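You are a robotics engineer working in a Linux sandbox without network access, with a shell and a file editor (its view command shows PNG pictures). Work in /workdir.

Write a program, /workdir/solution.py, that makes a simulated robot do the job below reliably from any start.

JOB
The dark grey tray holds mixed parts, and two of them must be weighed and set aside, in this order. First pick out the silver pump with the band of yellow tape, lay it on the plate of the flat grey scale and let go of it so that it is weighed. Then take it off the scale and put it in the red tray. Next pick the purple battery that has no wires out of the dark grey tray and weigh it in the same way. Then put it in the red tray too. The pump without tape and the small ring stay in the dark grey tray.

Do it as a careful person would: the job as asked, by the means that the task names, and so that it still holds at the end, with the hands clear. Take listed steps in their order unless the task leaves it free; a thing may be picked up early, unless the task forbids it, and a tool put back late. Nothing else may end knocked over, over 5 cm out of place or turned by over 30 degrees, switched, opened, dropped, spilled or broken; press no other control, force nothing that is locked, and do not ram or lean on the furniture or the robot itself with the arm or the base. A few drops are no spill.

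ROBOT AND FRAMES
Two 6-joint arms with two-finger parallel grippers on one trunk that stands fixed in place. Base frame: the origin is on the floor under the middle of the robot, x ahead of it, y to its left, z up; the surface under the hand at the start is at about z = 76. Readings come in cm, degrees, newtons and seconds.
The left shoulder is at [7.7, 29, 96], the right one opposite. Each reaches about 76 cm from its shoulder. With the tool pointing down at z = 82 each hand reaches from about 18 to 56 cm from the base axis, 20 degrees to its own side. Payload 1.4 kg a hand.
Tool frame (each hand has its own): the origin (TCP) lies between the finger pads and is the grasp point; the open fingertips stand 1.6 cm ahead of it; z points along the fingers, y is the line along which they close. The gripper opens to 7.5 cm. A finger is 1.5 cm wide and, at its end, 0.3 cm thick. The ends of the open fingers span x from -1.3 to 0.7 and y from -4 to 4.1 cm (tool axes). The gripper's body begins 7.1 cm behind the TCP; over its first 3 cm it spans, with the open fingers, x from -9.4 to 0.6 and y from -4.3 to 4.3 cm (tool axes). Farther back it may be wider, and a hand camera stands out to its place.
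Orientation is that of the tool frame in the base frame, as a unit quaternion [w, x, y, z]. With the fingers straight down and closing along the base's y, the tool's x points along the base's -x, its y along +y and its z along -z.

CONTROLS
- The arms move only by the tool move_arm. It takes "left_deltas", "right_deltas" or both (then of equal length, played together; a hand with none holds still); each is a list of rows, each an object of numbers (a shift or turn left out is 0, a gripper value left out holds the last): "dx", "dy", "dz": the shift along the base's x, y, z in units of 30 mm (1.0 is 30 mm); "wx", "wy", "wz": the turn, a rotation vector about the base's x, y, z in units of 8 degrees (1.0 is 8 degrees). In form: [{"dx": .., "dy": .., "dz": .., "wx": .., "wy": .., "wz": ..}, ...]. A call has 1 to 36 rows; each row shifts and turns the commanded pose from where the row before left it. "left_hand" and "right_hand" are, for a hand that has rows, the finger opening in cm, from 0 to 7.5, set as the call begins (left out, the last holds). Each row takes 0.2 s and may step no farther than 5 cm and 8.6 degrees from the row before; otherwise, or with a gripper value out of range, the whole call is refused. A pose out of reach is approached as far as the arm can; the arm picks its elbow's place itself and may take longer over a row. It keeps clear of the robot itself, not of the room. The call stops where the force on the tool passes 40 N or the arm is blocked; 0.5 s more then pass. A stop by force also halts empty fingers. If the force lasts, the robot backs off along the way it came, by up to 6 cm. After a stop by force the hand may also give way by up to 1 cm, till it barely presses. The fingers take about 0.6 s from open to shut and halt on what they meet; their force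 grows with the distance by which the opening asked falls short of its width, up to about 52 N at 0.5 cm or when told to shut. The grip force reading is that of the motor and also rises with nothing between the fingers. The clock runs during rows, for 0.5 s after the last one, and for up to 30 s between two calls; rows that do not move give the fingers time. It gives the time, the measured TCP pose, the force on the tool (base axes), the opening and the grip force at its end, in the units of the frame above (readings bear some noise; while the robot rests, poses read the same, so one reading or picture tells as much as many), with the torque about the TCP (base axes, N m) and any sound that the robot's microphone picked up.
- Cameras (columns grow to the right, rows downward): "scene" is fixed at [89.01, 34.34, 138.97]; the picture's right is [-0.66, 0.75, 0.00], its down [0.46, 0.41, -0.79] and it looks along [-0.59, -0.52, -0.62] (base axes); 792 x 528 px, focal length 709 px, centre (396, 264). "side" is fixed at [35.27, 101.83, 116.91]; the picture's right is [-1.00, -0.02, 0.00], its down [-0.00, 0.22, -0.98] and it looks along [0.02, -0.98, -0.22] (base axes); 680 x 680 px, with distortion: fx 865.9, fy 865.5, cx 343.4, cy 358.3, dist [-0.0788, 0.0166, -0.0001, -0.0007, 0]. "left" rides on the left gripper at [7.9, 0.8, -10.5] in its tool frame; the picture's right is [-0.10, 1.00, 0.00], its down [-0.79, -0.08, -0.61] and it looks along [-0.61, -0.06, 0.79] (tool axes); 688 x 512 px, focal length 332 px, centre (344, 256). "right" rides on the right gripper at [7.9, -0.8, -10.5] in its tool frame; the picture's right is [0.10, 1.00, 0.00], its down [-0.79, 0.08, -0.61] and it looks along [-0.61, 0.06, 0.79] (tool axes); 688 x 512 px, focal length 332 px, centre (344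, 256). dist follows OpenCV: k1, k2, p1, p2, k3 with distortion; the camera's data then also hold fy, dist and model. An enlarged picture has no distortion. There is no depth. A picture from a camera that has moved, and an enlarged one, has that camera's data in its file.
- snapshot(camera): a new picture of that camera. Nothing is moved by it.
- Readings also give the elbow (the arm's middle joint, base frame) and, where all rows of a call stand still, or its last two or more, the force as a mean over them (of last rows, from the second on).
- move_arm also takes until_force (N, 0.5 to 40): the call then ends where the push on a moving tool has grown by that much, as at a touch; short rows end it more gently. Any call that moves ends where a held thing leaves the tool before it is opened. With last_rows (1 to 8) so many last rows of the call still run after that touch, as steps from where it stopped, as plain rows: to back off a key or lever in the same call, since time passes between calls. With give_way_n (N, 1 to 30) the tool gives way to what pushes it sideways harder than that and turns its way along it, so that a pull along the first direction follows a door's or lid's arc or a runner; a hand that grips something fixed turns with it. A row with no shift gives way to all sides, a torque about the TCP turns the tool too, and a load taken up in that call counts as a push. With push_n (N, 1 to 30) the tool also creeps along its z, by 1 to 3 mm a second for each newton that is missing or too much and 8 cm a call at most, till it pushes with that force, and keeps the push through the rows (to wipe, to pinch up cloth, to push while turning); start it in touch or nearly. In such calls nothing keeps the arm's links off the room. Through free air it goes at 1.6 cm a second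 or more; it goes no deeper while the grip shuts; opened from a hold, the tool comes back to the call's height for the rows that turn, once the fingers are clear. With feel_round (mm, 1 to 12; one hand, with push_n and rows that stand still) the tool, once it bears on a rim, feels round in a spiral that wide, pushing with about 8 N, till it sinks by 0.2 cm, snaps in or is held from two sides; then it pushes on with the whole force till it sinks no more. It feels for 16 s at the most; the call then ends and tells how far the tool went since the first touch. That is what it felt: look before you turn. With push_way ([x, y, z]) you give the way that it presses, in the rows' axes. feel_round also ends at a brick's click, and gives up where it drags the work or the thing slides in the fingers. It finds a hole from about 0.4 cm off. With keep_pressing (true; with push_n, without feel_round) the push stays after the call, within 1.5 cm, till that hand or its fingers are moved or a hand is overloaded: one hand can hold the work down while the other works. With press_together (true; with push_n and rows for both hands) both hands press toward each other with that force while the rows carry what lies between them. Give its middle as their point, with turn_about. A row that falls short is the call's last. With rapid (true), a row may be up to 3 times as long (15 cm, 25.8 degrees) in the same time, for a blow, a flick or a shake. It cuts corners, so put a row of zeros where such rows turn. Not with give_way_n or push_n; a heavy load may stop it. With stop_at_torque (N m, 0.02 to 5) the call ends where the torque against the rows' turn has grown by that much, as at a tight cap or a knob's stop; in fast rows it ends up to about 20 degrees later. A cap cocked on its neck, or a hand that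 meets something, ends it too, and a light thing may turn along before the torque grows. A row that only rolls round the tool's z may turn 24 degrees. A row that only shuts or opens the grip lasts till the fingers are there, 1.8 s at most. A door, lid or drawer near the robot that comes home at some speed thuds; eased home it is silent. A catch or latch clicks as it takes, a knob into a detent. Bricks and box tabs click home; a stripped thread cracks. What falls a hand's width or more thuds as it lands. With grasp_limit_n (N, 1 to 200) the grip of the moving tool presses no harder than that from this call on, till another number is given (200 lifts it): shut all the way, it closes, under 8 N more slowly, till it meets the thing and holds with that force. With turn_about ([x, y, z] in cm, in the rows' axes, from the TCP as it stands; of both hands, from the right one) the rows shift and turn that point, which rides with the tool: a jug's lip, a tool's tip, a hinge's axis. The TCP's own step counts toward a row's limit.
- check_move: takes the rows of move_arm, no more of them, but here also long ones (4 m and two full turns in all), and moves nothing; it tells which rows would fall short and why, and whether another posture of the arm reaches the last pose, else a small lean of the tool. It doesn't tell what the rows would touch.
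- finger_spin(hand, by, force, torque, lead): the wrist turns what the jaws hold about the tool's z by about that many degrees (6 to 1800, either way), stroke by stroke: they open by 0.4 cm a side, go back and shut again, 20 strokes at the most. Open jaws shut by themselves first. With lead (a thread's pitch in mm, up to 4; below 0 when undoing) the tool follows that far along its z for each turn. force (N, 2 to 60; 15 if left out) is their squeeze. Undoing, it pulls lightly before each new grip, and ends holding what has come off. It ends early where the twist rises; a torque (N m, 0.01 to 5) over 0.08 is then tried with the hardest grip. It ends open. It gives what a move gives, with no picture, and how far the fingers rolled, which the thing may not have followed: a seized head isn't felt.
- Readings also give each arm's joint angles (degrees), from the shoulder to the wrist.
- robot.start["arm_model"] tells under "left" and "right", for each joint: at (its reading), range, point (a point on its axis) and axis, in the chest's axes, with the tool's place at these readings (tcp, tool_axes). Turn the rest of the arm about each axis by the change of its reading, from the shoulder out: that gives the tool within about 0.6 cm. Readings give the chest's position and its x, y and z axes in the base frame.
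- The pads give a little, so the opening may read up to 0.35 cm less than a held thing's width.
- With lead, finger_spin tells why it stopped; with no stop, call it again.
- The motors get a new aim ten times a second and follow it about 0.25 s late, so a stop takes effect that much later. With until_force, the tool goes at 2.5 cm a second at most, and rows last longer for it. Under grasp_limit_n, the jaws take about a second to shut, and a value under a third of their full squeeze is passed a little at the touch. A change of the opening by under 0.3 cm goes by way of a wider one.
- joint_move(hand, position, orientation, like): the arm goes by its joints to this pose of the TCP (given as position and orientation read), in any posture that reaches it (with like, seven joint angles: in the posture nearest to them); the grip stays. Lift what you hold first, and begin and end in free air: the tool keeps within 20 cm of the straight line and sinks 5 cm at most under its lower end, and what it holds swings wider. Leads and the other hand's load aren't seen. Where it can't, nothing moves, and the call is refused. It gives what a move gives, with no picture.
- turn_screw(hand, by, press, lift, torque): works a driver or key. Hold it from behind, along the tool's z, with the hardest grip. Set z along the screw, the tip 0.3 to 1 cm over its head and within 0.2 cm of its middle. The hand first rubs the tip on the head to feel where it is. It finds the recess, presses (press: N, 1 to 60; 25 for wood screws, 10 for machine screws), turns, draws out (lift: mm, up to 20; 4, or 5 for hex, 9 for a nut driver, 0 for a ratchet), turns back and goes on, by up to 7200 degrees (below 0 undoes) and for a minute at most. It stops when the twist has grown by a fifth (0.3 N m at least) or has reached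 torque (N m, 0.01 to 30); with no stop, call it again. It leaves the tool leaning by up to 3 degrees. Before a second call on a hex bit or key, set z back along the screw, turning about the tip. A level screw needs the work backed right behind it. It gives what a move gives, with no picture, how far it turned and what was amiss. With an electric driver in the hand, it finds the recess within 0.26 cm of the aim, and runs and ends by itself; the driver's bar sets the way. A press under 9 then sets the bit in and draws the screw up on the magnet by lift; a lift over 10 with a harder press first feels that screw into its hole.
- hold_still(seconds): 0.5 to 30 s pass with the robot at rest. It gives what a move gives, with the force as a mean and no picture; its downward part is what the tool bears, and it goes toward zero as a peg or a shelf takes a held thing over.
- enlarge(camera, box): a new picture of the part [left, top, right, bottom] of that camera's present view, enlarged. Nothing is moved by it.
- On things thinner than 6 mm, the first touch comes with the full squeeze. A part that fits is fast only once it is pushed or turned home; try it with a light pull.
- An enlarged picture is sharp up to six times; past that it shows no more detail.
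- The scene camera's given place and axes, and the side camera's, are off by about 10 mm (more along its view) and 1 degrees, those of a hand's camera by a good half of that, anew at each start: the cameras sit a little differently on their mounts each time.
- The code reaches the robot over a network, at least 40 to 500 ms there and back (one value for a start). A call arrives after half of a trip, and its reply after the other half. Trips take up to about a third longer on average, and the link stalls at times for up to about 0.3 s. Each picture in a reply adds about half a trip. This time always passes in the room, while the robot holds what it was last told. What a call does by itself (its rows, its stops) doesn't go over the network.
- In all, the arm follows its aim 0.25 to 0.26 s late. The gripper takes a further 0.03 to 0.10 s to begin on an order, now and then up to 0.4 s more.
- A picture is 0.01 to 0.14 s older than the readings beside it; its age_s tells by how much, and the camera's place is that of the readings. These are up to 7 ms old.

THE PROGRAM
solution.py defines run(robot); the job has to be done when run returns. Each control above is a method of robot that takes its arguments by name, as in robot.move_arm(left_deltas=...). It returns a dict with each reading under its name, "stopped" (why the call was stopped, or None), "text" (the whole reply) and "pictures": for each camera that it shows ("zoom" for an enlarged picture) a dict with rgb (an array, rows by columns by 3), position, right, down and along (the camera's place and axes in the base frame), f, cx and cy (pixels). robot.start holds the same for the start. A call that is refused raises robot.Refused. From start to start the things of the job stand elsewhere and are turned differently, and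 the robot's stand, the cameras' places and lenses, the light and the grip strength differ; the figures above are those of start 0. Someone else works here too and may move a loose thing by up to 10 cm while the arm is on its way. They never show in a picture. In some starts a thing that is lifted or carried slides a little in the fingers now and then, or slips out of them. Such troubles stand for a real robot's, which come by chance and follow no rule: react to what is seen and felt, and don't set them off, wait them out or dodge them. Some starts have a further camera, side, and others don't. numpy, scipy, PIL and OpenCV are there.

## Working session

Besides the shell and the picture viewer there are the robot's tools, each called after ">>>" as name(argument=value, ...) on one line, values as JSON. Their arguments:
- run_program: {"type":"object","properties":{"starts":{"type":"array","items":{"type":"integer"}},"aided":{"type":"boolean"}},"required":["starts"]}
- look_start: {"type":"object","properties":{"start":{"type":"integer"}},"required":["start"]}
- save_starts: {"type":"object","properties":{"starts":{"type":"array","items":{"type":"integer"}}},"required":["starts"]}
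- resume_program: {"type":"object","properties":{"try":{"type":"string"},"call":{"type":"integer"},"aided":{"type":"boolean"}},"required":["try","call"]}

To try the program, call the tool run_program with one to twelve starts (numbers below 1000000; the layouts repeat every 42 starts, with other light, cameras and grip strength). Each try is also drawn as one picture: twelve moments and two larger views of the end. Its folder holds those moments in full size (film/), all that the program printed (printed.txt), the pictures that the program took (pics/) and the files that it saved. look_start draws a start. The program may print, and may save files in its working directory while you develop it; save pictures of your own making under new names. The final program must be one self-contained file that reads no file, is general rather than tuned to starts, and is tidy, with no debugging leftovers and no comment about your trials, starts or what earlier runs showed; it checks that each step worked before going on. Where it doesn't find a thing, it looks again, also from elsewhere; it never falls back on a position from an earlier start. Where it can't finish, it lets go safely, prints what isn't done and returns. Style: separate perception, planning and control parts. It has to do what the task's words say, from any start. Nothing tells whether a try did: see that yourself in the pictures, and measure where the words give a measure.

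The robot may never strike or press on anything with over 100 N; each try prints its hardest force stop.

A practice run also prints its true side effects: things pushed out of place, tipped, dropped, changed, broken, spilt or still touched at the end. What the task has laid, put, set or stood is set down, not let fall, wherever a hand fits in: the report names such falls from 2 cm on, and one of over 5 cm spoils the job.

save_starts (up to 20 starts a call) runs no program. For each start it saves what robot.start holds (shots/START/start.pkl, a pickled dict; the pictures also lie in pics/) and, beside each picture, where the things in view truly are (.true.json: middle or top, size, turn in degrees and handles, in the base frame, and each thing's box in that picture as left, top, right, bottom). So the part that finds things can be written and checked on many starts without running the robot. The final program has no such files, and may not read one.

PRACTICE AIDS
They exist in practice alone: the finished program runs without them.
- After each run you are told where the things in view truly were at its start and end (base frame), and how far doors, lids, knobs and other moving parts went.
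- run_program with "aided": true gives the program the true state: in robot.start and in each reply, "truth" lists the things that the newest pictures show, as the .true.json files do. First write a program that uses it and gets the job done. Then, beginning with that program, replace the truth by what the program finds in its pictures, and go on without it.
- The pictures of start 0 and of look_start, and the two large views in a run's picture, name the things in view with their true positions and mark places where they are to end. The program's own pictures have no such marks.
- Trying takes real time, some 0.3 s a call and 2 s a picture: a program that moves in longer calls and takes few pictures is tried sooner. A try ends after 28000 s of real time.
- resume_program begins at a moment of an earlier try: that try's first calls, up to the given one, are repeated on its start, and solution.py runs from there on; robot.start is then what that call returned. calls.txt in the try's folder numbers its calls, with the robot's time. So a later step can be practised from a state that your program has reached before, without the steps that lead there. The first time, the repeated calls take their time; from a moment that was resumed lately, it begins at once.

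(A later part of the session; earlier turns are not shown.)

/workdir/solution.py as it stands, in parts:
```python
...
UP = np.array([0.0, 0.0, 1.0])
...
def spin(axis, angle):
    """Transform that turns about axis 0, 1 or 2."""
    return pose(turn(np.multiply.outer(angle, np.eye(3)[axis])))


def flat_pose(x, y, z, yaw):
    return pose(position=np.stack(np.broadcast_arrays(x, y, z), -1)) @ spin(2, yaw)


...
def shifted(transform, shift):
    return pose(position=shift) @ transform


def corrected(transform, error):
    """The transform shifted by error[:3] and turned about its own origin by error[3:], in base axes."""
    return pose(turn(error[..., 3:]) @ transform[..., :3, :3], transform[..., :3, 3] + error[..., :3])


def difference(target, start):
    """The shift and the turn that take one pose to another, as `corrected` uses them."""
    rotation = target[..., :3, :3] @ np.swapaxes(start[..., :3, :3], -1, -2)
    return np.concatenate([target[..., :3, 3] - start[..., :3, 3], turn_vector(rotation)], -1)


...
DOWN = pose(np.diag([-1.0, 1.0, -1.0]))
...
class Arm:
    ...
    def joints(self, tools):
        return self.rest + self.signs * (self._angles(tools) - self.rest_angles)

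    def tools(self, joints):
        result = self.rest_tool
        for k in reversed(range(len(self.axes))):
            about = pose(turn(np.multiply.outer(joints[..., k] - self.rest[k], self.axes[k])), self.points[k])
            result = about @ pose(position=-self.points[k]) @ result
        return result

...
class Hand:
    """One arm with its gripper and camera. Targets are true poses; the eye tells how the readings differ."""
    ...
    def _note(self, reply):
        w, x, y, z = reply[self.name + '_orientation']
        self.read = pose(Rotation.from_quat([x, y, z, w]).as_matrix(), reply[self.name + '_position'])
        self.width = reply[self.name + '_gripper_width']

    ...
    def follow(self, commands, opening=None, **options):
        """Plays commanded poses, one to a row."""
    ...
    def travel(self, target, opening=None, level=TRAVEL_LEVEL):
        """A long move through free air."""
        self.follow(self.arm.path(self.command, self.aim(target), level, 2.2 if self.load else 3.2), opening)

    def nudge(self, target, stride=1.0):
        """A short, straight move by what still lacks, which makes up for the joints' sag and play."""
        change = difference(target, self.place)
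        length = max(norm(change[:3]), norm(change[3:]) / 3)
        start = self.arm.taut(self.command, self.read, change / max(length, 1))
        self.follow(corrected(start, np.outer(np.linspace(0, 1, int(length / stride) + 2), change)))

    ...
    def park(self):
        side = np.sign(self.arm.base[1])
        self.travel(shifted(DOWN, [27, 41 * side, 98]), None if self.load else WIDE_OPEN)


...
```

```bash
cd /workdir; cat src/30_perception.py
```

```text
# ======================================================================================================
# Perception
# ======================================================================================================

View = namedtuple('View', 'picture placing outline probes')
Fit = namedtuple('Fit', 'change support tint shown score')
Sighting = namedtuple('Sighting', 'holder local point score')
HAND_SHARE = np.array([0, 0, 1, 1, 1, 0])


class Picture:
    """A hand camera's picture, with its edges and colours."""
    DIRECTIONS = 12

    def __init__(self, shot):
        self.smooth = cv2.GaussianBlur(shot['rgb'].astype(np.float32), (0, 0), 0.8)
        self.height, self.width = self.smooth.shape[:2]
        self.focal, self.centre = shot['f'], np.array([shot['cx'], shot['cy']]) - 0.5
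        self.reported = pose(np.column_stack([shot['right'], shot['down'], shot['along']]), shot['position'])
        self.hidden = np.zeros((self.height, self.width), bool)
        level = 16 * np.sqrt(self.smooth + 8)
        self.gx = cv2.Sobel(level, cv2.CV_32F, 1, 0, scale=1 / 8)
        self.gy = cv2.Sobel(level, cv2.CV_32F, 0, 1, scale=1 / 8)
        xx, yy, xy = (self.gx ** 2).mean(2), (self.gy ** 2).mean(2), (self.gx * self.gy).mean(2)
        self.contrast, self.angle = np.sqrt(xx + yy), np.arctan2(2 * xy, xx - yy) / 2
        self.faint = max(1.5, 2 * float(np.median(self.contrast)))
        dx, dy = [(16 * self.contrast * part(self.angle)).astype(np.int16) for part in (np.cos, np.sin)]
        self.edges = cv2.Canny(dx, dy, 16 * self.faint, 32 * self.faint, L2gradient=True) > 0

    def masked(self, hidden):
        """The same picture with more pixels left out."""
        other = object.__new__(Picture)
        other.__dict__ = {**self.__dict__, 'hidden': self.hidden | hidden}
        other.__dict__.pop('edge_distance', None)
        return other

    @cached_property
    def edge_distance(self):
        """For each direction, the distance from every pixel to the nearest edge of that direction."""
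        maps = np.empty((self.DIRECTIONS, self.height, self.width), np.float32)
        rows, columns = np.nonzero(self.edges & ~self.hidden)
        for k in range(self.DIRECTIONS):
            alike = np.cos(2 * (self.angle[rows, columns] - k * np.pi / self.DIRECTIONS)) > np.cos(np.radians(32))
            blank = np.ones((self.height, self.width), np.uint8)
            blank[rows[alike], columns[alike]] = 0
            maps[k] = np.minimum(cv2.distanceTransform(blank, cv2.DIST_L2, 3), 999)
        return maps

    @cached_property
    def colours(self):
        """For each colour that matters, how surely each pixel has it (0 to 1)."""
        r, g, b = cv2.split(self.smooth)
        total = r + g + b + 30
        green = ramp((g - r) / total, 0.02, 0.08) * ramp((g - b) / total, -0.06, -0.02)
        grey = (1 - green) * (1 - ramp((np.maximum(r, b) - np.minimum(r, b)) / total, 0.1, 0.16))
        maps = {'green': green, 'grey': grey, 'pale': grey * ramp(total / 3, 70, 110),
                'red': ramp((r - np.maximum(g, b)) / total, 0.1, 0.18)}
        maps['yellow'] = ramp((np.minimum(r, g) - b) / (r + 30), 0.2, 0.36) * ((g > 0.62 * r) & (r > 0.88 * g))
        maps['purple'] = ramp((b - g) / (b + 30), 0.07, 0.15) * ((r > g) & (b > 0.85 * r))
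        return maps | {'not ' + name: 1 - image for name, image in maps.items()}

    def pixels(self, points):
        """Pixel places of points given in the camera's frame."""
        return self.centre + self.focal * points[..., :2] / np.maximum(points[..., 2:], 0.5)

    def on_level(self, camera, pixels, z):
        """The points at height z that these pixels show."""
        rays = np.c_[(pixels - self.centre) / self.focal, np.ones(len(pixels))] @ camera[:3, :3].T
        return camera[:3, 3] + rays * (z - camera[2, 3]) / np.minimum(rays[:, 2:], -1e-3)

    def index(self, pixels):
        """Row, column and visibility of pixel places."""
        column = np.clip(pixels[..., 0] + 0.5, 0, self.width - 1).astype(int)
        row = np.clip(pixels[..., 1] + 0.5, 0, self.height - 1).astype(int)
        inside = (column > 1) & (column < self.width - 2) & (row > 1) & (row < self.height - 2)
        return row, column, inside & ~self.hidden[row, column]

    def cover(self, placing, lumps, margin):
        """Mask of the pixels that these convex pieces take up."""
        mask = np.zeros((self.height, self.width), np.uint8)
        for lump in lumps:
            pixels = np.clip(self.pixels(apply(placing, lump)), -4000, 4000)
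            cv2.fillConvexPoly(mask, cv2.convexHull(np.rint(pixels).astype(np.int32)), 1)
        return cv2.dilate(mask, np.ones((2 * margin + 1,) * 2, np.uint8)) > 0

    def draw(self, placing, outline):
        """Pixel places and edge normals of an outline that `placing` puts into the camera's frame."""
        here = self.pixels(apply(placing, outline[:, :3]))
        ahead = self.pixels(apply(placing, outline[:, :3] + 0.05 * outline[:, 3:])) - here
        return here, unit(ahead[..., ::-1] * [1, -1])

    def nearness(self, placing, outline, reach):
        """For each outline point, how near an edge of its direction lies (0 to 1), and whether it is in view."""
        here, normal = self.draw(placing, outline)
        row, column, seen = self.index(here)
        k = np.rint(np.arctan2(normal[..., 1], normal[..., 0]) * self.DIRECTIONS / np.pi).astype(int)
        near = 1 / (1 + (self.edge_distance[k % self.DIRECTIONS, row, column] / reach) ** 2)
        return np.where(seen, near, 0.4), seen

    def tint(self, placing, probes, unseen=0.5):
        """How well the probes' points have their colours (0 to 1)."""
        shares = [np.zeros(placing.shape[:-2])] if not probes else []
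        for points, image in probes:
            row, column, seen = self.index(self.pixels(apply(placing, points)))
            weight = np.where(seen, 1, unseen)
            shares.append((weight * np.where(seen, image[row, column], 0.5)).sum(-1) / (weight.sum(-1) + 0.01))
        return np.mean(shares, 0)

    def edge_offsets(self, here, normal, reach):
        """Signed distance along each normal to the likeliest edge, and that edge's weight."""
        steps = np.arange(-2 * reach - 1, 2 * reach + 1.01, 0.5)
        probe = np.clip(here[:, None] + steps[:, None] * normal[:, None], -9, 9999).astype(np.float32)
        gx, gy = [cv2.remap(g, probe[..., 0], probe[..., 1], cv2.INTER_CUBIC) for g in (self.gx, self.gy)]
        nx, ny = normal[:, 0, None, None], normal[:, 1, None, None]
        across = np.sqrt(((gx * nx + gy * ny) ** 2).mean(2))
        along = np.sqrt(((gy * nx - gx * ny) ** 2).mean(2))
        before, middle, after = across[:, :-2], across[:, 1:-1], across[:, 2:]
        peak = (middle > before) & (middle >= after) & (middle > self.faint) & (middle > 2 * along[:, 1:-1])
        place = steps[1:-1] + 0.25 * (after - before) / np.maximum(2 * middle - before - after, 1e-6)
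        weight = peak * middle / (middle + 3 * self.faint) / (1 + (place / reach) ** 2) ** 2
        each, best = np.arange(len(here)), weight.argmax(1)
        weight = weight[each, best] * self.index(here)[2]
        return np.where(weight > 0, place[each, best], 0), weight


def agreement(views, changes, reach):
    """How well the edges and colours agree with each of the changed poses."""
    total = 0
    for picture, placing, outline, probes in views:
        poses = placing(changes)
        total = total + picture.nearness(poses, outline, reach)[0].mean(-1) + 0.6 * picture.tint(poses, probes)
    return total / len(views)


def fit(views, spread, rounds=9, crowd=400):
    """The likeliest change of a pose, given the edges and colours in some pictures.

    In each view, placing(changes) gives the shape's poses in the camera's frame. `spread` is the size of
    change expected beforehand. An annealed random search is followed by least squares.
    """
    spread = np.asarray(spread, float)
    size, rng = len(spread), np.random.default_rng(0)

    def slopes(view, change):
        trials = change + np.vstack([np.zeros(size), 0.01 * np.diag(spread)])
        here, normal = view.picture.draw(view.placing(trials), view.outline)
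        return here[0], normal[0], 100 * ((here[1:] - here[0]) * normal[0]).sum(-1).T

    def rate(changes, reach):
        return agreement(views, changes, reach) - 0.004 * ((changes / spread) ** 2).sum(-1)

    def polish(change):
        for reach in (2, 1.5, 1.2, 1, 1):
            stiffness, pull = np.eye(size), -change / spread
            for view in views:
                here, normal, slope = slopes(view, change)
                offset, weight = view.picture.edge_offsets(here, normal, reach)
                stiffness = stiffness + 0.5 * slope.T @ (slope * weight[:, None])
                pull = pull + 0.5 * slope.T @ (offset * weight)
            change = change + spread * np.linalg.solve(stiffness, pull)
        near, seen = np.hstack([view.picture.nearness(view.placing(change), view.outline, 1.5) for view in views])
        tint = np.mean([view.picture.tint(view.placing(change), view.probes, unseen=0.01) for view in views])
        return Fit(change, (near > 0.5).sum() / max(seen.sum(), 20), tint, seen.mean(), rate(change, 1.0))

    moves = []
    for view in views:
        here, _, slope = slopes(view, np.zeros(size))
        moves.append(slope[view.picture.index(here)[2]])
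    moves = np.vstack(moves)
    if len(moves) < 12:
        return Fit(np.zeros(size), 0.0, 0.0, 0.0, 0.0)
    metric = moves.T @ moves / len(moves)
    changes = spread * rng.normal(size=(3 * crowd, size)) * rng.uniform(0.3, 1.4, (3 * crowd, 1))
    for reach in np.geomspace(np.clip(0.35 * np.sqrt(np.trace(metric)), 2, 12), 1.5, rounds):
        best = changes[np.argsort(-rate(changes, reach))[:crowd // 10]]
        shake = np.linalg.cholesky(inv(metric * size / reach ** 2 + 4 * np.eye(size)))
        steps = rng.normal(size=(crowd, size)) @ shake.T * rng.uniform(0.3, 1.8, (crowd, 1))
        changes = np.vstack([best, np.repeat(best, 10, 0) + spread * steps])
    leaders = changes[np.argsort(-rate(changes, 1.5))[:24:6]]
    return max(map(polish, leaders), key=lambda result: result.score)


def towards(places, eye):
    """The poses of a cylinder, rolled so that their z points to the eye."""
    x, position = places[..., :3, 0], places[..., :3, 3]
    y = unit(np.cross(eye - position, x))
    return pose(np.stack([x, y, np.cross(x, y)], -1), position)


def lying(change):
    """Transform for [x, y, z, yaw, pitch]."""
    return flat_pose(*np.moveaxis(change[..., :4], -1, 0)) @ spin(1, change[..., 4])


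class Eye:
    """A hand's camera. It knows how it sits on the gripper, and how far the hand is off its readings."""

    def __init__(self, tool, picture):
        self.reported_mount = self.mount = inv(tool) @ picture.reported
        self.error = np.zeros(6)
        self.anchor = self.anchored_at = None

    def read_tool(self, picture):
        return picture.reported @ inv(self.reported_mount)

    def camera(self, picture):
        return corrected(self.read_tool(picture), self.error) @ self.mount

    def calibrate(self, pictures):
        """Finds the camera's true place from the wide-open fingers in its pictures."""
        def placing(change):
            return inv(corrected(self.reported_mount, change))

        result = fit([View(picture, placing, finger_outline(WIDE_OPEN), []) for picture in pictures],
                     [0.5, 0.5, 0.5, 0.35, 0.35, 0.35])
        self.mount = corrected(self.reported_mount, result.change)
        return result.support > 0.7

    def past_gripper(self, picture, opening):
        return picture.masked(picture.cover(inv(self.mount), gripper_lumps(opening), 3))

    # ---- trays and scale ----

    def _fit_fixture(self, picture, fixture, guess, looseness):
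        """Fits the hand's error in height and tilt together with the fixture's place and heading."""
        tool = self.read_tool(picture)
        distance, angle = apart(tool, self.anchored_at) if self.anchor else (99, 99)
        sag, tilt = min(0.55, 0.12 + 0.02 * distance + 0.004 * angle), min(2.5, 0.4 + 0.05 * distance + 0.02 * angle)
        spread = np.hypot([sag, sag, sag, tilt, tilt, tilt], np.array([1, 1, 0, 0, 0, 3]) * looseness)
        eye = (inv(guess) @ self.camera(picture))[:3, 3]

        def placing(change):
            camera = corrected(tool, self.error + change * HAND_SHARE) @ self.mount
            return inv(camera) @ corrected(guess, change * (1 - HAND_SHARE))

        probes = [(points, picture.colours[colour]) for points, colour in fixture.probes(eye)]
        result = fit([View(picture, placing, fixture.outline(eye), probes)], spread)
        signature = [(points, picture.colours[colour]) for points, colour in fixture.signature(eye)]
        return result._replace(tint=picture.tint(placing(result.change), signature[:1], unseen=0.01))

    def _accept(self, picture, fixture, guess, result):
        self.error = self.error + result.change * HAND_SHARE
        self.anchor, self.anchored_at = fixture, self.read_tool(picture)
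        fixture.place = corrected(guess, result.change * (1 - HAND_SHARE))

    def track(self, picture, fixture):
        """Finds a fixture near its known place, and corrects the hand's pose by it."""
        for looseness in (0.15, 0.9) if self.anchor is fixture else (0.9,):
            result = self._fit_fixture(picture, fixture, fixture.place, looseness)
            if result.support > 0.62 and result.tint > 0.55 and result.shown > 0.2:
                self._accept(picture, fixture, fixture.place, result)
                return True
        return False

    def detect(self, picture, fixture):
        """Finds a fixture anywhere in the picture."""
        found = [(self._fit_fixture(picture, fixture, guess, 1.2), guess) for guess in self._scan(picture, fixture)]
        found = [(result, guess) for result, guess in found
                 if result.support > 0.8 and result.tint > 0.62 and result.shown > 0.62]
        if not found:
            return False
        result, guess = max(found, key=lambda entry: entry[0].score)
        known = fixture.place
        self._accept(picture, fixture, guess, result)
        if isinstance(fixture, Scale):
            reverse = self._button_contrast(picture, fixture) < 0
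        else:
            reverse = known is not None and known[:3, 0] @ fixture.place[:3, 0] < 0
        if reverse:
            fixture.place = fixture.place @ spin(2, 180)
        return True

    def _scan(self, picture, fixture):
        """A few likely places for a fixture, by a coarse sweep over the bench."""
        camera = self.camera(picture)
        middles = grid(np.arange(15, 80, 1.4), np.arange(-65, 65, 1.4), [BENCH_Z])
        middles = middles[norm(middles - camera[:3, 3], axis=1) < 75]
        above = np.array([0, 0, 40.0])
        signature = [(points, picture.colours[colour]) for points, colour in fixture.signature(above)]
        core = [(grid([-3.5, 0, 3.5], [-3.5, 0, 3.5], [fixture.height]), signature[0][1])]
        filled = picture.tint(inv(camera) @ pose(position=middles), core, unseen=1)
        middles = middles[np.argsort(-filled)[:min(2000, int((filled > 0.62).sum()))]]
        if not len(middles):
            return []
        spot, yaw = grid(np.arange(len(middles)), np.arange(0, 180, 9)).T
        places = flat_pose(*middles[spot.astype(int)].T, yaw)
        poses = inv(camera) @ places
        score = (picture.nearness(poses, fixture.ring(-0.1, step=1.2), 5)[0].mean(-1)
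                 + picture.tint(poses, signature, unseen=1))
        guesses = []
        while len(guesses) < 3 and score.max() > 1.15:
            guesses.append(places[score.argmax()])
            score[norm(places[:, :3, 3] - guesses[-1][:3, 3], axis=1) < 4] = 0
        return guesses

    def _button_contrast(self, picture, scale):
        """Above 0 if the dark tare button lies at the scale's -x end; unseen, it is taken to face the robot."""
        shades = []
        for place in (scale.place, scale.place @ spin(2, 180)):
            placing = inv(self.camera(picture)) @ place
            points = [rounded_box([size, size], 0.9 * size, 0, 0.3)[:, :3] + scale.button for size in (0.65, 1.7)]
            (row, column, seen), (ring_row, ring_column, _) = [picture.index(picture.pixels(apply(placing, each)))
                                                               for each in points]
            ratio = np.median(picture.smooth[row, column]) / (np.median(picture.smooth[ring_row, ring_column]) + 1)
            shades.append(ratio if seen.all() else 0.85)
        return shades[1] - shades[0] + 0.05 * scale.place[:2, 0] @ unit(scale.place[:2, 3])

    # ---- parts ----

    @staticmethod
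    def _part_view(picture, camera, part, place):
        eye = camera[:3, 3]
        outline = part.outline(apply(inv(towards(place, eye)), eye[None])[0] if place.ndim == 2 else UP)
        return View(picture, lambda change: inv(camera) @ towards(place @ lying(change), eye), outline,
                    [(points, picture.colours[colour]) for points, colour in part.probes()])

    @staticmethod
    def _patches(picture, part):
        """The largest patches of the part's colour: their middle pixels and their areas."""
        mask = ((picture.colours[part.colour] > 0.9) & ~picture.hidden).astype(np.uint8)
        mask = cv2.morphologyEx(mask, cv2.MORPH_CLOSE, np.ones((3, 3), np.uint8))
        _, _, stats, middles = cv2.connectedComponentsWithStats(mask)
        return [(middles[k], stats[k, cv2.CC_STAT_AREA]) for k in 1 + np.argsort(-stats[1:, cv2.CC_STAT_AREA])[:12]]

    def _within(self, picture, holder):
        """The picture without what a tray's own walls hide."""
        if not isinstance(holder, Tray):
            return picture
        mouth = holder.ring(-holder.wall, step=0.2)[:, :3]
        return picture.masked(~picture.cover(inv(self.camera(picture)) @ holder.place, [mouth], 0))

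    def track_part(self, picture, part, sure_of_height=True):
        """Finds a part near its known place."""
        picture, camera = self._within(picture, part.holder), self.camera(picture)
        level = abs(part.local[2, 0]) < 0.05 and sure_of_height
        result = fit([self._part_view(picture, camera, part, part.place)],
                     [0.4, 0.4, 0.03 if level else 0.4, 5, 0.3 if level else 3])
        if result.support < 0.4 or result.tint < 0.66 or result.shown < 0.25:
            return False
        part.local = part.local @ lying(result.change)
        if level:
            part.local[2, 3] = (part.local[2, 3] + 3 * (part.holder.floor + part.radius)) / 4
        return True

    def detect_part(self, picture, part, holders):
        """All sightings of a part in the picture, the best first."""
        camera, sightings = self.camera(picture), []
        for pixel, area in self._patches(picture, part):
            holder = next(each for each in holders if self._shows(picture, pixel, each))
            height = BENCH_Z + holder.floor + part.radius
            spot = picture.on_level(camera, pixel[None], height + 0.3 * part.radius)[0]
            whole = 2 * part.radius * np.ptp(part.coloured) * (picture.focal / norm(spot - camera[:3, 3])) ** 2
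            if not 0.08 * whole < area < 3 * whole or norm(spot - camera[:3, 3]) > 60 or any(
                    norm(each.point - spot[:2]) < 2.6 for each in sightings):
                continue
            inside = self._within(picture, holder)
            offsets = np.linspace(-1, 1, 7)
            dx, dy, yaw = grid(offsets, offsets, np.arange(0, 360 if part.nozzle else 180, 10)).T
            places = flat_pose(spot[0] + dx, spot[1] + dy, height, yaw) @ flat_pose(-np.mean(part.coloured), 0, 0, 0)
            score = agreement([self._part_view(inside, camera, part, places)], np.zeros(5), 3)
            trials = []
            for spread in ([0.35, 0.35, 0.03, 6, 0.3], [0.35, 0.35, 0.03, 6, 0.3], [0.7, 0.7, 0.8, 10, 10]):
                if len(trials) < 2:
                    guess = places[score.argmax()]
                    score[np.cos(np.radians(yaw - yaw[score.argmax()])) > 0.8] = 0
                else:
                    guess = max(trials, key=lambda trial: trial[0].score)[1]
                result = fit([self._part_view(inside, camera, part, guess)], spread, rounds=6, crowd=200)
                trials.append((result._replace(score=result.score - 0.25 * (len(trials) == 2)), guess))
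            result, guess = max(trials, key=lambda trial: trial[0].score)
            place = guess @ lying(result.change)
            if result.support > 0.45 and result.tint > 0.68 and result.shown > 0.4 and not (
                    holder is Bench and self._wired(picture, part, place, holders)):
                sightings.append(Sighting(holder, inv(holder.place) @ place, place[:2, 3], result.score))
        return sorted(sightings, key=lambda each: -each.score)

    def _shows(self, picture, pixel, holder):
        """Whether the pixel looks into this tray, or onto this scale or bench."""
        if holder is Bench:
            return True
        spot = picture.on_level(self.camera(picture), pixel[None], BENCH_Z + max(holder.height, holder.floor + 0.8))
        return bool((np.abs(apply(inv(holder.place), spot)[0, :2]) < holder.half).all())

    def _wired(self, picture, part, place, holders):
        """Whether a red lead starts at one of the part's ends."""
        camera = self.camera(picture)
        r, g, b = cv2.split(picture.smooth)
        lead = (r - np.maximum(g, b) > 0.12 * r + 6) & ~picture.hidden
        for tray in holders:
            if isinstance(tray, Tray):
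                box = np.vstack([tray.ring(0.7, z)[:, :3] for z in (0, tray.height)])
                lead &= ~picture.cover(inv(camera) @ tray.place, [box], 2)
        ends = [part.skin([side * part.half, side * (part.half + 2)], np.arange(0, 360, 45), 0.2) for side in (1, -1)]
        pixels_per_cm = picture.focal / norm(place[:3, 3] - camera[:3, 3])
        return not part.nozzle and (lead & picture.cover(inv(camera) @ place, ends, 1)).sum() > 0.04 * pixels_per_cm ** 2

    def held_part(self, picture, part, hold):
        """The tool's pose in the frame of the part that it holds; unchanged if the part can't be made out."""
        place = inv(hold)
        view = self._part_view(picture, self.mount, part, place)
        near, far = fit([view], [0.5, 0.06, 0.25, 1, 5]), fit([view], [1.2, 0.06, 0.6, 1, 16])
        result = far if far.score > near.score + 0.08 else near
        return inv(place @ lying(result.change)) if result.support > 0.5 and result.tint > 0.5 else hold

    def clutter(self, picture, part):
        """Points on the edges of whatever else lies round a part, in its holder's frame."""
        camera, holder = self.camera(picture), part.holder
        others = picture.edges & (picture.contrast > 5 * picture.faint) & ~self._within(picture, holder).hidden
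        rows, columns = np.nonzero(others & ~picture.cover(inv(camera) @ part.place, part.lumps(), 4))
        points = picture.on_level(camera, np.c_[columns, rows], BENCH_Z + holder.floor + 1.2)
        points = apply(inv(holder.place), points[norm(points - part.place[:3, 3], axis=1) < 8])
        if isinstance(holder, Tray):
            eye = (inv(holder.place) @ camera)[:3, 3]
            feet = points + (points - eye) * 1.2 / (eye[2] - points[:, 2:])
            points = points[(np.abs(feet[:, :2]) < holder.half - holder.wall - 0.35).all(1)]
        return points[:0 if isinstance(holder, Scale) else None, :2]
```

```bash
cd /workdir; cat src/devlog.py; cd dev; cat build.py ed.py seg.sh bp.py ns.py jm.py; ls ../runs; ls ../runs/015* | head -30
```

```text
# ---- development log ----
import pickle as _pk, time as _tm, traceback as _tb
_L = open('log.txt', 'w')
_S = dict(t=0, truth={}, n=0, shots=[], calls=[], moves=[], last=None)
np.set_printoptions(precision=2, suppress=True, linewidth=220)
def _log(*a):
    print('%6.1f' % _S['t'], *a, file=_L, flush=True)
def _yaw(T): return np.degrees(np.arctan2(T[1, 0], T[0, 0]))
def _p(T): return '(%.2f %.2f %.2f y%.1f p%.1f)' % (*T[:3, 3], _yaw(T), np.degrees(np.arcsin(np.clip(T[2, 0], -1, 1))))
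_N = {'dark grey tray': 'pump tray', 'red tray': 'reject tray', 'scale': 'bench scale', 'taped pump': 'yellow-taped pump', 'bare battery': 'bare battery cell'}
def _true(o):
    t = _S['truth'].get(_N.get(o.name))
    if o is Bench: return Bench.place
    if not t: return None
    if isinstance(o, Part): return flat_pose(*t['centre'], t['yaw']) @ flat_pose(-1.29 if o.nozzle else 0, 0, 0, 0)
    return flat_pose(*t['centre'][:2], BENCH_Z, t['yaw'] + 90)
def _cmp(o, holder=None, local=None):
    T = _true(o)
    if T is None: return ''
    if isinstance(o, Part):
        H = _true(holder)
        if H is None: return ''
        if H[:3, 0] @ holder.place[:3, 0] < 0: H = H @ spin(2, 180)
        return 'TRUE ' + _p(inv(H) @ T)
    return 'TRUE ' + _p(T)
class _R:
    def __init__(s, r): s.r = r; s.start = r.start; s.Refused = r.Refused; s._t(r.start)
    def _t(s, rep):
        _S['t'] = rep.get('t', _S['t']); _S['last'] = rep
        for t in rep.get('truth') or []: _S['truth'][t['name']] = t
    def __getattr__(s, n):
        def f(**k):
            rep = getattr(s.r, n)(**k); _S['n'] += 1; s._t(rep)
            odd = [l for l in rep.get('text', '').split('\n') if not l.startswith(('t:', 'left_', 'right_', 'chest', 'left joints', 'right joints', 'truth')) and n != 'snapshot' and len(l) < 400]
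            if odd: _log('#%d' % _S['n'], n, 'TEXT', odd)
            return rep
        return f
def _wrap(cls, name, after):
    o = getattr(cls, name)
    def f(self, *a, **k):
        t0 = _tm.process_time(); pre = _state(self, a) if cls is Eye else None; _F.clear() if cls is Eye else None
        r = o(self, *a, **k)
        after(self, a, r, _tm.process_time() - t0)
        if pre: _S['calls'].append((name, pre, _state(self, a), _S['n'], dict(_S['truth'])))
        return r
    setattr(cls, name, f)
def _obj(o):
    if isinstance(o, Picture): return ('pic', o.k, np.packbits(o.hidden))
    if isinstance(o, Part): return ('part', o.name, _obj(o.holder), None if o.local is None else o.local.copy())
    if isinstance(o, (Tray, Scale)) or o is Bench: return ('fix', o.name, o.place)
    if isinstance(o, list): return [_obj(x) for x in o]
    return o
def _state(e, a): return dict(eye={k: _obj(v) for k, v in e.__dict__.items()}, args=[_obj(x) for x in a])
_pi = Picture.__init__
def _pinit(self, shot):
    _pi(self, shot); self.k = len(_S['shots'])
    _S['shots'].append({**shot, 'rgb': cv2.imencode('.png', shot['rgb'])[1]})
Picture.__init__ = _pinit
_F = []
_fit = fit
def fit(*a, **k):
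    r = _fit(*a, **k); _F.append('%.0f/%.0f/%.0f' % (100 * r.support, 100 * r.tint, 100 * r.shown)); return r
_wrap(Eye, 'calibrate', lambda s, a, r, t: _log('calibrate', r, _F, difference(s.mount, s.reported_mount)))
for _n in ('track', 'detect'):
    _wrap(Eye, _n, lambda s, a, r, t, _n=_n: _log(' ', _n, 'pic%d' % a[0].k, a[1].name, r, ' '.join(_F), *((_p(a[1].place), _cmp(a[1]), 'err', s.error) if r else ()), '%.1fs' % t))
_wrap(Eye, 'track_part', lambda s, a, r, t: _log('  track_part', 'pic%d' % a[0].k, r, ' '.join(_F), _p(a[1].local), _cmp(a[1], a[1].holder)))
_wrap(Eye, 'detect_part', lambda s, a, r, t: _log('  detect_part', 'pic%d' % a[0].k, a[1].name, ' '.join(_F), *[(x[0].name, _p(x[1]), _cmp(a[1], x[0])) for x in r], '%.1fs' % t))
_wrap(Eye, 'held_part', lambda s, a, r, t: _log('  held_part', 'pic%d' % a[0].k, ' '.join(_F), 'KEPT' if r is a[2] else _p(a[2] @ inv(r))))
_wrap(Eye, 'clutter', lambda s, a, r, t: _log('  clutter', len(r)))
def _ori(T):
    R = T[:3, :3] @ DOWN[:3, :3]; y, r, p = Rotation.from_matrix(R).as_euler('ZXY', degrees=True); return '[%.2f %.2f %.2f yaw%.1f roll%.1f pitch%.1f]' % (*T[:3, 3], y, r, -p)
_wrap(Planner, 'grasp', lambda s, a, r, t: _log('PLAN grasp', a[0].name, '->', a[1].name, r and (r.hand.name, _ori(r.approach), 'open %.2f' % r.opening, r.hand.arm.joints(a[0].place @ r.approach)), '%.1fs' % t))
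_wrap(Planner, 'laying', lambda s, a, r, t: _log('PLAN laying', a[2].name, None if r is None else (_p(r), _ori(a[2].place @ r @ a[0].hold), a[0].arm.joints(a[2].place @ r @ a[0].hold)), '%.1fs' % t))
_wrap(Hand, 'follow', lambda s, a, r, t: _log('#%d' % _S['n'], s.name[0], len(a[0]), _ori(s.place), 'lag', difference(s.read, s.command), 'w%.2f' % s.width, 'g%.0f' % _S['last'][s.name + '_gripper_force'], 'F', np.round(_S['last'][s.name + '_wrist_force'])))
_wrap(Hand, 'follow', lambda s, a, r, t: _S['moves'].append((s.name, _S['n'], s.arm.joints(np.array(a[0])), s.arm.joints(s.read), s.load and s.load.name)))
def _enter(cls, name):
    o = getattr(cls, name)
    def f(self, *a, **k):
        _log('>', name, *[x.name if hasattr(x, 'name') else _ori(x) if getattr(x, 'shape', 0) == (4, 4) else x for x in a if not isinstance(x, Picture)])
        return o(self, *a, **k)
    setattr(cls, name, f)
_wrap(Planner, 'escape', lambda s, a, r, t: _log('PLAN escape', r))
for _n in ('deliver', 'pick', 'lay', 'locate', 'find', 'look_at', 'put_back', 'rests_on'): _enter(Job, _n)
for _n in ('touch_down', 'nudge', 'park'): _enter(Hand, _n)
def _watch(s, a, r, t):
    if 'truth' in s.robot.start:
        s.robot.snapshot(camera=s.name)
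        _log('   WATCH', r, *[(n[:6], _S['truth'][n]['centre'], _S['truth'][n]['yaw']) for n in ('yellow-taped pump', 'bare battery cell', 'bare pump') if n in _S['truth']])
for _n in ('set_fingers', 'rise', 'touch_down', 'creep'): _wrap(Hand, _n, _watch)
_si = Setback.__init__
def _sinit(s, *a): _si(s, *a); _log('SETBACK', *a)
Setback.__init__ = _sinit
_run = run
def run(robot):
    try:
        _run(_R(robot))
    except Exception:
        _log(_tb.format_exc()); raise
    finally:
        _log('END'); _pk.dump(dict(shots=_S['shots'], calls=_S['calls']), open('log.pkl', 'wb')); _pk.dump(_S['moves'], open('moves.pkl', 'wb'))
import glob,sys
src=''.join(open(f).read() for f in sorted(glob.glob('/workdir/src/[0-9]*.py')))
open('/workdir/dev/sol.py','w').write(src)
if len(sys.argv)>1:
    open('/workdir/solution.py','w').write(src+(open('/workdir/src/devlog.py').read() if sys.argv[1]=='dev' else ''))
def sub(path, old, new, n=1):
    path='/workdir/'+path
    s=open(path).read(); assert s.count(old)==n,(path,old,s.count(old)); open(path,'w').write(s.replace(old,new))
G='src/10_geometry.py'; S='src/20_shapes.py'; P='src/30_perception.py'; L='src/40_planning.py'; C='src/50_control.py'; D='src/devlog.py'
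#!/bin/bash
# seg.sh run from_regex to_regex
awk -v a="$2" -v b="$3" '$0~a&&!d{p=1} p{print} p&&$0~b{p=0;d=1}' /workdir/runs/$1/log.txt | sed -E "s/\('yellow'/(Y/; s/\('bare b'/(B/; s/\('bare p'/(P/; s/dark grey tray/dark/; s/ p-?0\.0\)/)/g; s/ 76\.00//g; s/ +/ /g" | cut -c1-${4:-190}
from rp import *
import sys
for run in sys.argv[1:]:
    last=None; prev=None; out=run
    for c in calls(run):
        T=c[4]
        if 'bare pump' not in T: continue
        k=(tuple(T['bare pump']['centre'][:2]),T['bare pump']['yaw'],tuple(T['pump tray']['centre'][:2]),T['pump tray']['yaw'])
        if k!=last: out+='\n   after #%s by #%d %s'%(prev,c[3],k)
        if T['bare pump'] is not (seen if prev else None): prev=c[3]
        seen=T['bare pump']; last=k
    print(out)
import re,sys,numpy as np
np.set_printoptions(precision=2,suppress=True,linewidth=200)
E=[]
for run in sys.argv[1:]:
    L=open('/workdir/runs/%s/log.txt'%run).read().split('\n'); last=None
    for i,l in enumerate(L):
        m=re.search(r'> nudge \[(\S+) (\S+) (\S+)',l)
        if m:
            for k in L[i+1:i+3]:
                n=re.search(r'#\d+ [lr] (\d+) \[(\S+) (\S+) (\S+)',k)
                if n: E.append([*(np.array(n.groups()[1:],float)-np.array(m.groups(),float)),float(m.group(3))-last[2]]); break
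        n=re.search(r'#\d+ [lr] (\d+) \[(\S+) (\S+) (\S+)',l)
        if n: last=np.array(n.groups()[1:],float)
E=np.array(E)
for name,s in (('down>1.5',E[:,3]<-1.5),('down',(E[:,3]>=-1.5)&(E[:,3]<-0.3)),('level',abs(E[:,3])<=0.3),('up',(E[:,3]>0.3)&(E[:,3]<1.5)),('up>1.5',E[:,3]>=1.5)):
    print(name,s.sum(),'mean',E[s,:3].mean(0),'sd',E[s,:3].std(0),'max',abs(E[s,:3]).max(0))
import pickle,sys,numpy as np
np.set_printoptions(precision=2,suppress=True,linewidth=200,floatmode='fixed',sign=' ')
M=pickle.load(open('/workdir/runs/%s/moves.pkl'%sys.argv[1],'rb')); last={}
for name,n,c,r,load in M:
    if name in last and int(sys.argv[2])<=n<=int(sys.argv[3]):
        pc,pr=last[name]
        print(n,len(c),'take',(c[0]-pc)[:4],'want',(c[-1]-c[0])[:4],'got',(r-pr)[:4],'lag',(r-c[-1])[:4])
    last[name]=(c[-1],r)
003_start0
004_start0
004_start13
004_start17
004_start7
005_start14
005_start2
006_start0
006_start2
007_start0
007_start1
007_start10
007_start2
007_start3
007_start7
008_start10
009_start10
010_start1
010_start12
010_start16
010_start21
010_start4
010_start5
010_start7
010_start8
011_start5
012_start5
013_start0
013_start3
014_start1
014_start16
014_start5
014_start7
015_start11
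015_start12
015_start14
015_start19
015_start2
015_start3
015_start6
015_start9
016_start11
016_start3
017_start3
017_start7
017_start9
../runs/015_start11:
calls.txt
film
film.png
log.pkl
log.txt
moves.pkl
pics
printed.txt
solution.py

../runs/015_start12:
calls.txt
film
film.png
log.pkl
log.txt
moves.pkl
pics
printed.txt
solution.py

../runs/015_start14:
calls.txt
film
film.png
log.pkl
log.txt
moves.pkl
pics
```

```bash
cd /workdir; cat > /tmp/exp.py <<'EOF'

def run(robot):
    np.set_printoptions(precision=2, suppress=True, linewidth=200, floatmode='fixed', sign=' ')
    hands = [Hand(robot, 'left'), Hand(robot, 'right')]
    hands[1].park()
    h = hands[0]
    def swing(a):
        j = h.arm.joints(h.command)
        return corrected(h.command, difference(h.arm.tools(j + np.array([0, a, 0, 0, 0, 0])), h.arm.tools(j)))
    f = open('log.txt', 'w')
    def rep(tag, before, jb):
        print(tag, 'd', (h.read - before)[:3, 3], 'dj', (h.arm.joints(h.read) - jb)[:4], 'lag', (h.arm.joints(h.read) - h.arm.joints(h.command))[:4], file=f)
    for x, y, yaw, pitch in [(50, 12, -20, 10), (55, 12, 60, 25), (45, 20, 0, 20), (40, 7, -60, 5), (52, 20, 20, 30)]:
        T = flat_pose(x, y, 87, yaw) @ spin(1, -pitch) @ DOWN
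        h.travel(T, 2.0)
        h.nudge(shifted(T, -2 * UP))
        b, jb = h.read, h.arm.joints(h.read)
        h.nudge(shifted(T, -3 * UP))
        rep('arrive', b, jb)
        j = h.arm.joints(h.command)
        slope = (h.arm.tools(j + np.array([0, 1.0, 0, 0, 0, 0])) - h.arm.tools(j))[:3, 3]
        print('POSE', x, y, j, 'slope', slope, file=f)
        for k in range(6):
            b, jb = h.read, h.arm.joints(h.read)
            h.follow([swing(-0.15 / slope[2])])
            rep(' down', b, jb)
        for k in range(6):
            b, jb = h.read, h.arm.joints(h.read)
            h.follow([swing((0.5 if k < 2 else 0.25) / slope[2])])
            rep(' up  ', b, jb)
        h.nudge(shifted(T, 1 * UP))
    h.park()
EOF
cat src/[1-5]0*.py /tmp/exp.py > solution.py
```

```text
(no output)
```

>>> run_program(starts=[3,11], aided=true)

```text
start 3: the program ran to its end; ended at 113 s after 82 calls; force stops 0; side effects: none; picture: runs/018_start3/film.png
truly, at the start (base frame, cm): yellow-taped pump middle [50.0, 9.5, 77.5], turned -4.0 degrees; bench scale pan top [59.8, -5.0, 77.8], turned -90.0 degrees; reject tray middle [49.5, -29.4, 78.0], turned 154.0 degrees; bare battery cell middle [55.4, 11.9, 77.0], turned -89.0 degrees; bench scale tare button middle [49.4, -10.5, 77.9], slid to -0.0 (shut 0.0, open 0.2); bench scale middle [58.0, -5.0, 76.9], turned -90.0 degrees; pump tray middle [50.0, 12.0, 78.0], turned -90.0 degrees; tester vent valve middle [62.6, 46.3, 80.9], turned to 0.0 degrees (shut 0.0, open 90.0); bare pump middle [49.4, 14.6, 77.5], turned 0.0 degrees; tester run button middle [62.6, 51.7, 80.2], slid to -0.0 (shut 0.0, open 0.3); charger power switch middle [62.6, 25.0, 80.5], turned to 0.0 degrees (shut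 0.0, open 90.0)
truly, at the end (base frame, cm): yellow-taped pump middle [50.0, 9.5, 77.5], turned -4.0 degrees; bench scale pan top [59.8, -5.0, 77.8], turned -90.0 degrees; reject tray middle [49.5, -29.4, 78.0], turned 154.0 degrees; bare battery cell middle [55.4, 11.9, 77.0], turned -89.0 degrees; bare pump middle [49.4, 14.6, 77.5], turned 0.0 degrees; tester vent valve middle [62.6, 46.3, 80.9], turned to 0.0 degrees (shut 0.0, open 90.0); tester run button middle [62.6, 51.7, 80.2], slid to -0.0 (shut 0.0, open 0.3); pump tray middle [50.0, 12.0, 78.0], turned -90.0 degrees; bench scale tare button middle [49.4, -10.5, 77.9], slid to -0.0 (shut 0.0, open 0.2); charger power switch middle [62.6, 25.0, 80.5], turned to 0.0 degrees (shut 0.0, open 90.0); spare bottle collar middle [55.6, 16.1, 77.1], turned -90.0 degrees
truly, parts that move: bench scale tare button slides from 0 (shut) to 2 (open) mm: -0 at the start, -0 to -0 on the way, -0 at the end; tester vent valve turns from 0 (shut) to 90 (open) degrees: 0 at the start, 0 to 0 on the way, 0 at the end; tester run button slides from 0 (shut) to 3 (open) mm: -0 at the start, -0 to -0 on the way, -0 at the end; charger power switch turns from 0 (shut) to 90 (open) degrees: 0 at the start, 0 to 0 on the way, 0 at the end; charger contact slide slides from 0 (shut) to 16 (open) mm: 16 at the start, 16 to 16 on the way, 16 at the end

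start 11: the program ran to its end; ended at 121 s after 82 calls; force stops 0; side effects: none; picture: runs/018_start11/film.png
truly, at the start (base frame, cm): yellow-taped pump middle [50.0, 9.5, 77.5], turned -4.0 degrees; bench scale pan top [59.8, -5.0, 77.8], turned -90.0 degrees; reject tray middle [38.6, -27.6, 78.0], turned -155.0 degrees; bare battery cell middle [55.4, 11.9, 77.0], turned -89.0 degrees; bench scale tare button middle [49.4, -10.5, 77.9], slid to -0.0 (shut 0.0, open 0.2); bench scale middle [58.0, -5.0, 76.9], turned -90.0 degrees; pump tray middle [50.0, 12.0, 78.0], turned -90.0 degrees; tester vent valve middle [62.6, 46.3, 80.9], turned to 0.0 degrees (shut 0.0, open 90.0); bare pump middle [49.4, 14.6, 77.5], turned 0.0 degrees; tester run button middle [62.6, 51.7, 80.2], slid to -0.0 (shut 0.0, open 0.3); charger power switch middle [62.6, 25.0, 80.5], turned to 0.0 degrees (shut 0.0, open 90.0)
truly, at the end (base frame, cm): yellow-taped pump middle [50.0, 9.5, 77.5], turned -4.0 degrees; bench scale pan top [59.8, -5.0, 77.8], turned -90.0 degrees; reject tray middle [38.6, -27.6, 78.0], turned -155.0 degrees; bare battery cell middle [55.4, 11.9, 77.0], turned -89.0 degrees; bare pump middle [49.4, 14.6, 77.5], turned 0.0 degrees; tester vent valve middle [62.6, 46.3, 80.9], turned to 0.0 degrees (shut 0.0, open 90.0); tester run button middle [62.6, 51.7, 80.2], slid to -0.0 (shut 0.0, open 0.3); pump tray middle [50.0, 12.0, 78.0], turned -90.0 degrees; charger power switch middle [62.6, 25.0, 80.5], turned to 0.0 degrees (shut 0.0, open 90.0); bench scale tare button middle [49.4, -10.5, 77.9], slid to -0.0 (shut 0.0, open 0.2); spare bottle collar middle [55.6, 16.1, 77.1], turned -90.0 degrees
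truly, parts that move: bench scale tare button slides from 0 (shut) to 2 (open) mm: -0 at the start, -0 to -0 on the way, -0 at the end; tester vent valve turns from 0 (shut) to 90 (open) degrees: 0 at the start, 0 to 0 on the way, 0 at the end; tester run button slides from 0 (shut) to 3 (open) mm: -0 at the start, -0 to -0 on the way, -0 at the end; charger power switch turns from 0 (shut) to 90 (open) degrees: 0 at the start, 0 to 0 on the way, 0 at the end; charger contact slide slides from 0 (shut) to 16 (open) mm: 16 at the start, 16 to 16 on the way, 16 at the end
```

```bash
cd /workdir; sed -n 1,43p runs/018_start3/log.txt | cut -c1-120; for r in 018_start3 018_start11; do awk '/POSE/{printf "\n%s %s: ", $2,$3} /^ (down|up)/{gsub(/[\[\]]/," "); printf "%s ", $5}' runs/$r/log.txt; done
```

```text
arrive d [-0.15  0.08 -1.51] dj [-0.04  0.38  2.77 -2.92] lag [ 0.01 -1.06  0.02  0.08]
POSE 50 12 [ 22.11  52.81  61.14  56.86  90.32   2.10] slope [-0.22  0.09 -0.79]
 down d [-0.08  0.03 -0.27] dj [ 0.02  0.33  0.03  0.01] lag [ 0.02 -0.93  0.05  0.09]
 down d [-0.12  0.06 -0.36] dj [-0.02  0.52 -0.13  0.19] lag [ 0.01 -0.59 -0.08  0.28]
 down d [-0.01  0.00 -0.17] dj [ 0.01 -0.08  0.53 -0.57] lag [ 0.02 -0.86  0.45 -0.28]
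 down d [-0.18  0.09 -0.16] dj [-0.03  0.36 -0.28  0.61] lag [-0.01 -0.68  0.17  0.33]
 down d [-0.03  0.00 -0.14] dj [ 0.04  0.16  0.03 -0.05] lag [ 0.03 -0.71  0.19  0.28]
 down d [ 0.09 -0.05 -0.12] dj [ 0.00 -0.08  0.42 -0.70] lag [ 0.03 -0.98  0.61 -0.42]
 up   d [-0.03  0.05 -0.03] dj [-0.05  0.02  0.04  0.06] lag [-0.01 -0.33  0.65 -0.36]
 up   d [-0.10  0.01  0.11] dj [ 0.02 -0.06 -0.13  0.42] lag [ 0.00  0.24  0.52  0.06]
 up   d [ 0.04 -0.03  0.17] dj [ 0.01  0.05 -0.48  0.43] lag [ 0.02  0.60  0.03  0.49]
 up   d [ 0.07 -0.01  0.05] dj [ 0.04 -0.08  0.02 -0.14] lag [ 0.05  0.85  0.05  0.35]
 up   d [ 0.21 -0.05  0.27] dj [-0.06 -0.42  0.14 -0.45] lag [-0.01  0.74  0.20 -0.10]
 up   d [-0.07  0.04  0.02] dj [-0.03  0.05 -0.13  0.31] lag [-0.04  1.10  0.07  0.21]
arrive d [ 0.15  0.00 -0.56] dj [ 0.15 -1.01  3.36 -2.82] lag [-0.26  1.75 -2.76  1.83]
POSE 55 12 [  23.83   65.81   34.15   76.52  115.62   83.23] slope [-0.20  0.09 -0.87]
 down d [-0.09  0.05 -0.32] dj [-0.03  0.08  0.55 -0.30] lag [-0.28  1.66 -2.21  1.53]
 down d [-0.03  0.01 -0.30] dj [-0.00 -0.34  1.35 -1.03] lag [-0.29  1.15 -0.86  0.50]
 down d [-0.06  0.01 -0.18] dj [ 0.02 -0.42  1.23 -0.81] lag [-0.27  0.56  0.37 -0.30]
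 down d [ 0.16 -0.05  0.82] dj [ 0.07 -0.30 -1.22  1.00] lag [-0.20  0.08 -0.85  0.70]
 down d [-0.11  0.08 -0.45] dj [-0.01  0.37  0.29 -0.16] lag [-0.21  0.28 -0.56  0.54]
 down d [-0.09  0.06 -0.02] dj [-0.06 -0.07  0.16  0.13] lag [-0.26  0.04 -0.40  0.67]
 up   d [ 0.24 -0.16  0.55] dj [ 0.07  0.03 -1.29  0.54] lag [-0.20  0.64 -1.69  1.20]
 up   d [-0.06  0.00  0.16] dj [ 0.03 -0.27  0.17  0.11] lag [-0.17  0.94 -1.51  1.31]
 up   d [ 0.05 -0.02 -0.10] dj [-0.02  0.03  0.17 -0.30] lag [-0.19  1.25 -1.35  1.01]
 up   d [ 0.02 -0.06  0.45] dj [ 0.10 -0.10 -0.80  0.71] lag [-0.10  1.44 -2.14  1.72]
 up   d [ 0.02  0.01 -0.01] dj [-0.05 -0.20  0.42 -0.34] lag [-0.15  1.52 -1.73  1.38]
 up   d [ 0.18 -0.01  0.32] dj [-0.05 -1.28  1.83 -1.50] lag [-0.20  0.52  0.10 -0.12]
arrive d [ 0.02  0.09 -1.17] dj [-0.29  1.03  1.40 -2.54] lag [ 0.26 -0.82 -0.41  0.65]
POSE 45 20 [  14.55   27.49  104.76   28.87   94.30   13.75] slope [-0.22  0.06 -0.66]
 down d [-0.10  0.02 -0.25] dj [-0.13  0.25  0.20 -0.19] lag [ 0.13 -0.80 -0.20  0.46]
 down d [-0.08  0.01 -0.29] dj [ 0.01  0.50 -0.11  0.09] lag [ 0.14 -0.52 -0.31  0.56]
 down d [ 0.02  0.00 -0.05] dj [-0.01  0.09 -0.01 -0.08] lag [ 0.13 -0.66 -0.32  0.48]
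 down d [-0.15  0.04 -0.27] dj [ 0.04  0.45 -0.09  0.27] lag [ 0.17 -0.44 -0.41  0.75]
 down d [ 0.00 -0.03 -0.05] dj [ 0.04  0.07  0.02 -0.09] lag [ 0.21 -0.60 -0.39  0.66]
 down d [-0.18  0.08 -0.39] dj [-0.06  0.48  0.17 -0.06] lag [ 0.15 -0.35 -0.22  0.60]
 up   d [ 0.01 -0.02  0.03] dj [ 0.03 -0.00 -0.07  0.07] lag [ 0.18  0.41 -0.29  0.67]
 up   d [ 0.10 -0.09  0.23] dj [ 0.08 -0.29 -0.08  0.01] lag [ 0.26  0.87 -0.38  0.68]
 up   d [ 0.18 -0.10  0.43] dj [ 0.03 -0.79  0.27 -0.46] lag [ 0.29  0.45 -0.10  0.22]
 up   d [-0.06  0.09  0.04] dj [-0.12 -0.12  0.06  0.16] lag [ 0.17  0.71 -0.04  0.38]
 up   d [ 0.13 -0.09  0.39] dj [ 0.10 -0.55 -0.06  0.01] lag [ 0.27  0.54 -0.10  0.39]
 up   d [ 0.03  0.05  0.03] dj [-0.04  0.02 -0.11  0.12] lag [ 0.23  0.94 -0.21  0.51]
arrive d [-0.30  0.14 -1.38] dj [ 0.09  0.99  1.65 -1.83] lag [-0.12 -0.85 -0.32  0.36]

50 12: -0.27 -0.36 -0.17 -0.16 -0.14 -0.12 -0.03 0.11 0.17 0.05 0.27 0.02 
55 12: -0.32 -0.30 -0.18 0.82 -0.45 -0.02 0.55 0.16 -0.10 0.45 -0.01 0.32 
45 20: -0.25 -0.29 -0.05 -0.27 -0.05 -0.39 0.03 0.23 0.43 0.04 0.39 0.03 
40 7: -0.31 -0.11 -0.27 -0.03 -0.09 -0.30 0.03 0.06 0.26 0.02 0.54 0.07 
52 20: -0.08 -0.21 -0.19 -0.23 -0.16 -0.18 0.06 0.07 -0.02 0.09 0.32 0.08 
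50 12: 0.00 -0.07 -0.37 -0.04 -0.30 -0.01 -0.03 0.06 0.07 0.03 0.18 0.34 
55 12: -0.16 -0.08 0.88 -0.15 -0.79 0.43 0.02 0.66 -0.27 0.42 0.28 0.49 
45 20: -0.19 -0.37 -0.01 -0.28 -0.10 -0.08 0.03 0.10 0.04 0.44 0.12 0.27 
40 7: -0.20 -0.07 -0.22 -0.07 -0.27 -0.05 0.07 0.00 0.10 0.20 0.31 0.04 
52 20: -0.53 -0.01 -0.10 -0.01 -0.47 -0.05 0.13 0.12 0.00 0.32 0.21 0.33 
```

```bash
cd /workdir; cat > /tmp/exp.py <<'EOF'

def run(robot):
    np.set_printoptions(precision=2, suppress=True, linewidth=200, floatmode='fixed', sign=' ')
    hands = [Hand(robot, 'left'), Hand(robot, 'right')]
    hands[1].park()
    h = hands[0]
    f = open('log.txt', 'w')
    def go(tag, rows, **k):
        b, jb = h.read, h.arm.joints(h.read)
        r = robot.move_arm(left_deltas=rows, **k)
        h._note(r)
        for row in rows:
            h.command = shifted(h.command, 3 * np.array([row.get('dx', 0), row.get('dy', 0), row.get('dz', 0)]))
        print(tag, 'd', (h.read - b)[:3, 3], 'dj', (h.arm.joints(h.read) - jb)[:4], 'lag', (h.read - h.command)[:3, 3], file=f)
    for x, y, yaw, pitch in [(55, 12, 60, 25)]:
        T = flat_pose(x, y, 87, yaw) @ spin(1, -pitch) @ DOWN
        h.travel(T, 2.0)
        h.nudge(shifted(T, -3 * UP))
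        for k in range(3): go('zero ', [dict(dz=0.0)] * 2)
        for k in range(5): go('tiny ', [dict(dz=-1e-4)])
        for k in range(5): go('tiny8', [dict(dz=-1e-4)] * 8)
        for k in range(6): go('0.03 ', [dict(dz=-0.01), {}])
        for k in range(6): go('0.15s', [dict(dz=-0.05 / 12)] * 12 + [{}])
        for k in range(6): go('0.15u', [dict(dz=-0.05), {}], until_force=30)
        h.nudge(shifted(T, 1 * UP))
    h.park()
EOF
cat src/[1-5]0*.py /tmp/exp.py > solution.py
```

```text
(no output)
```

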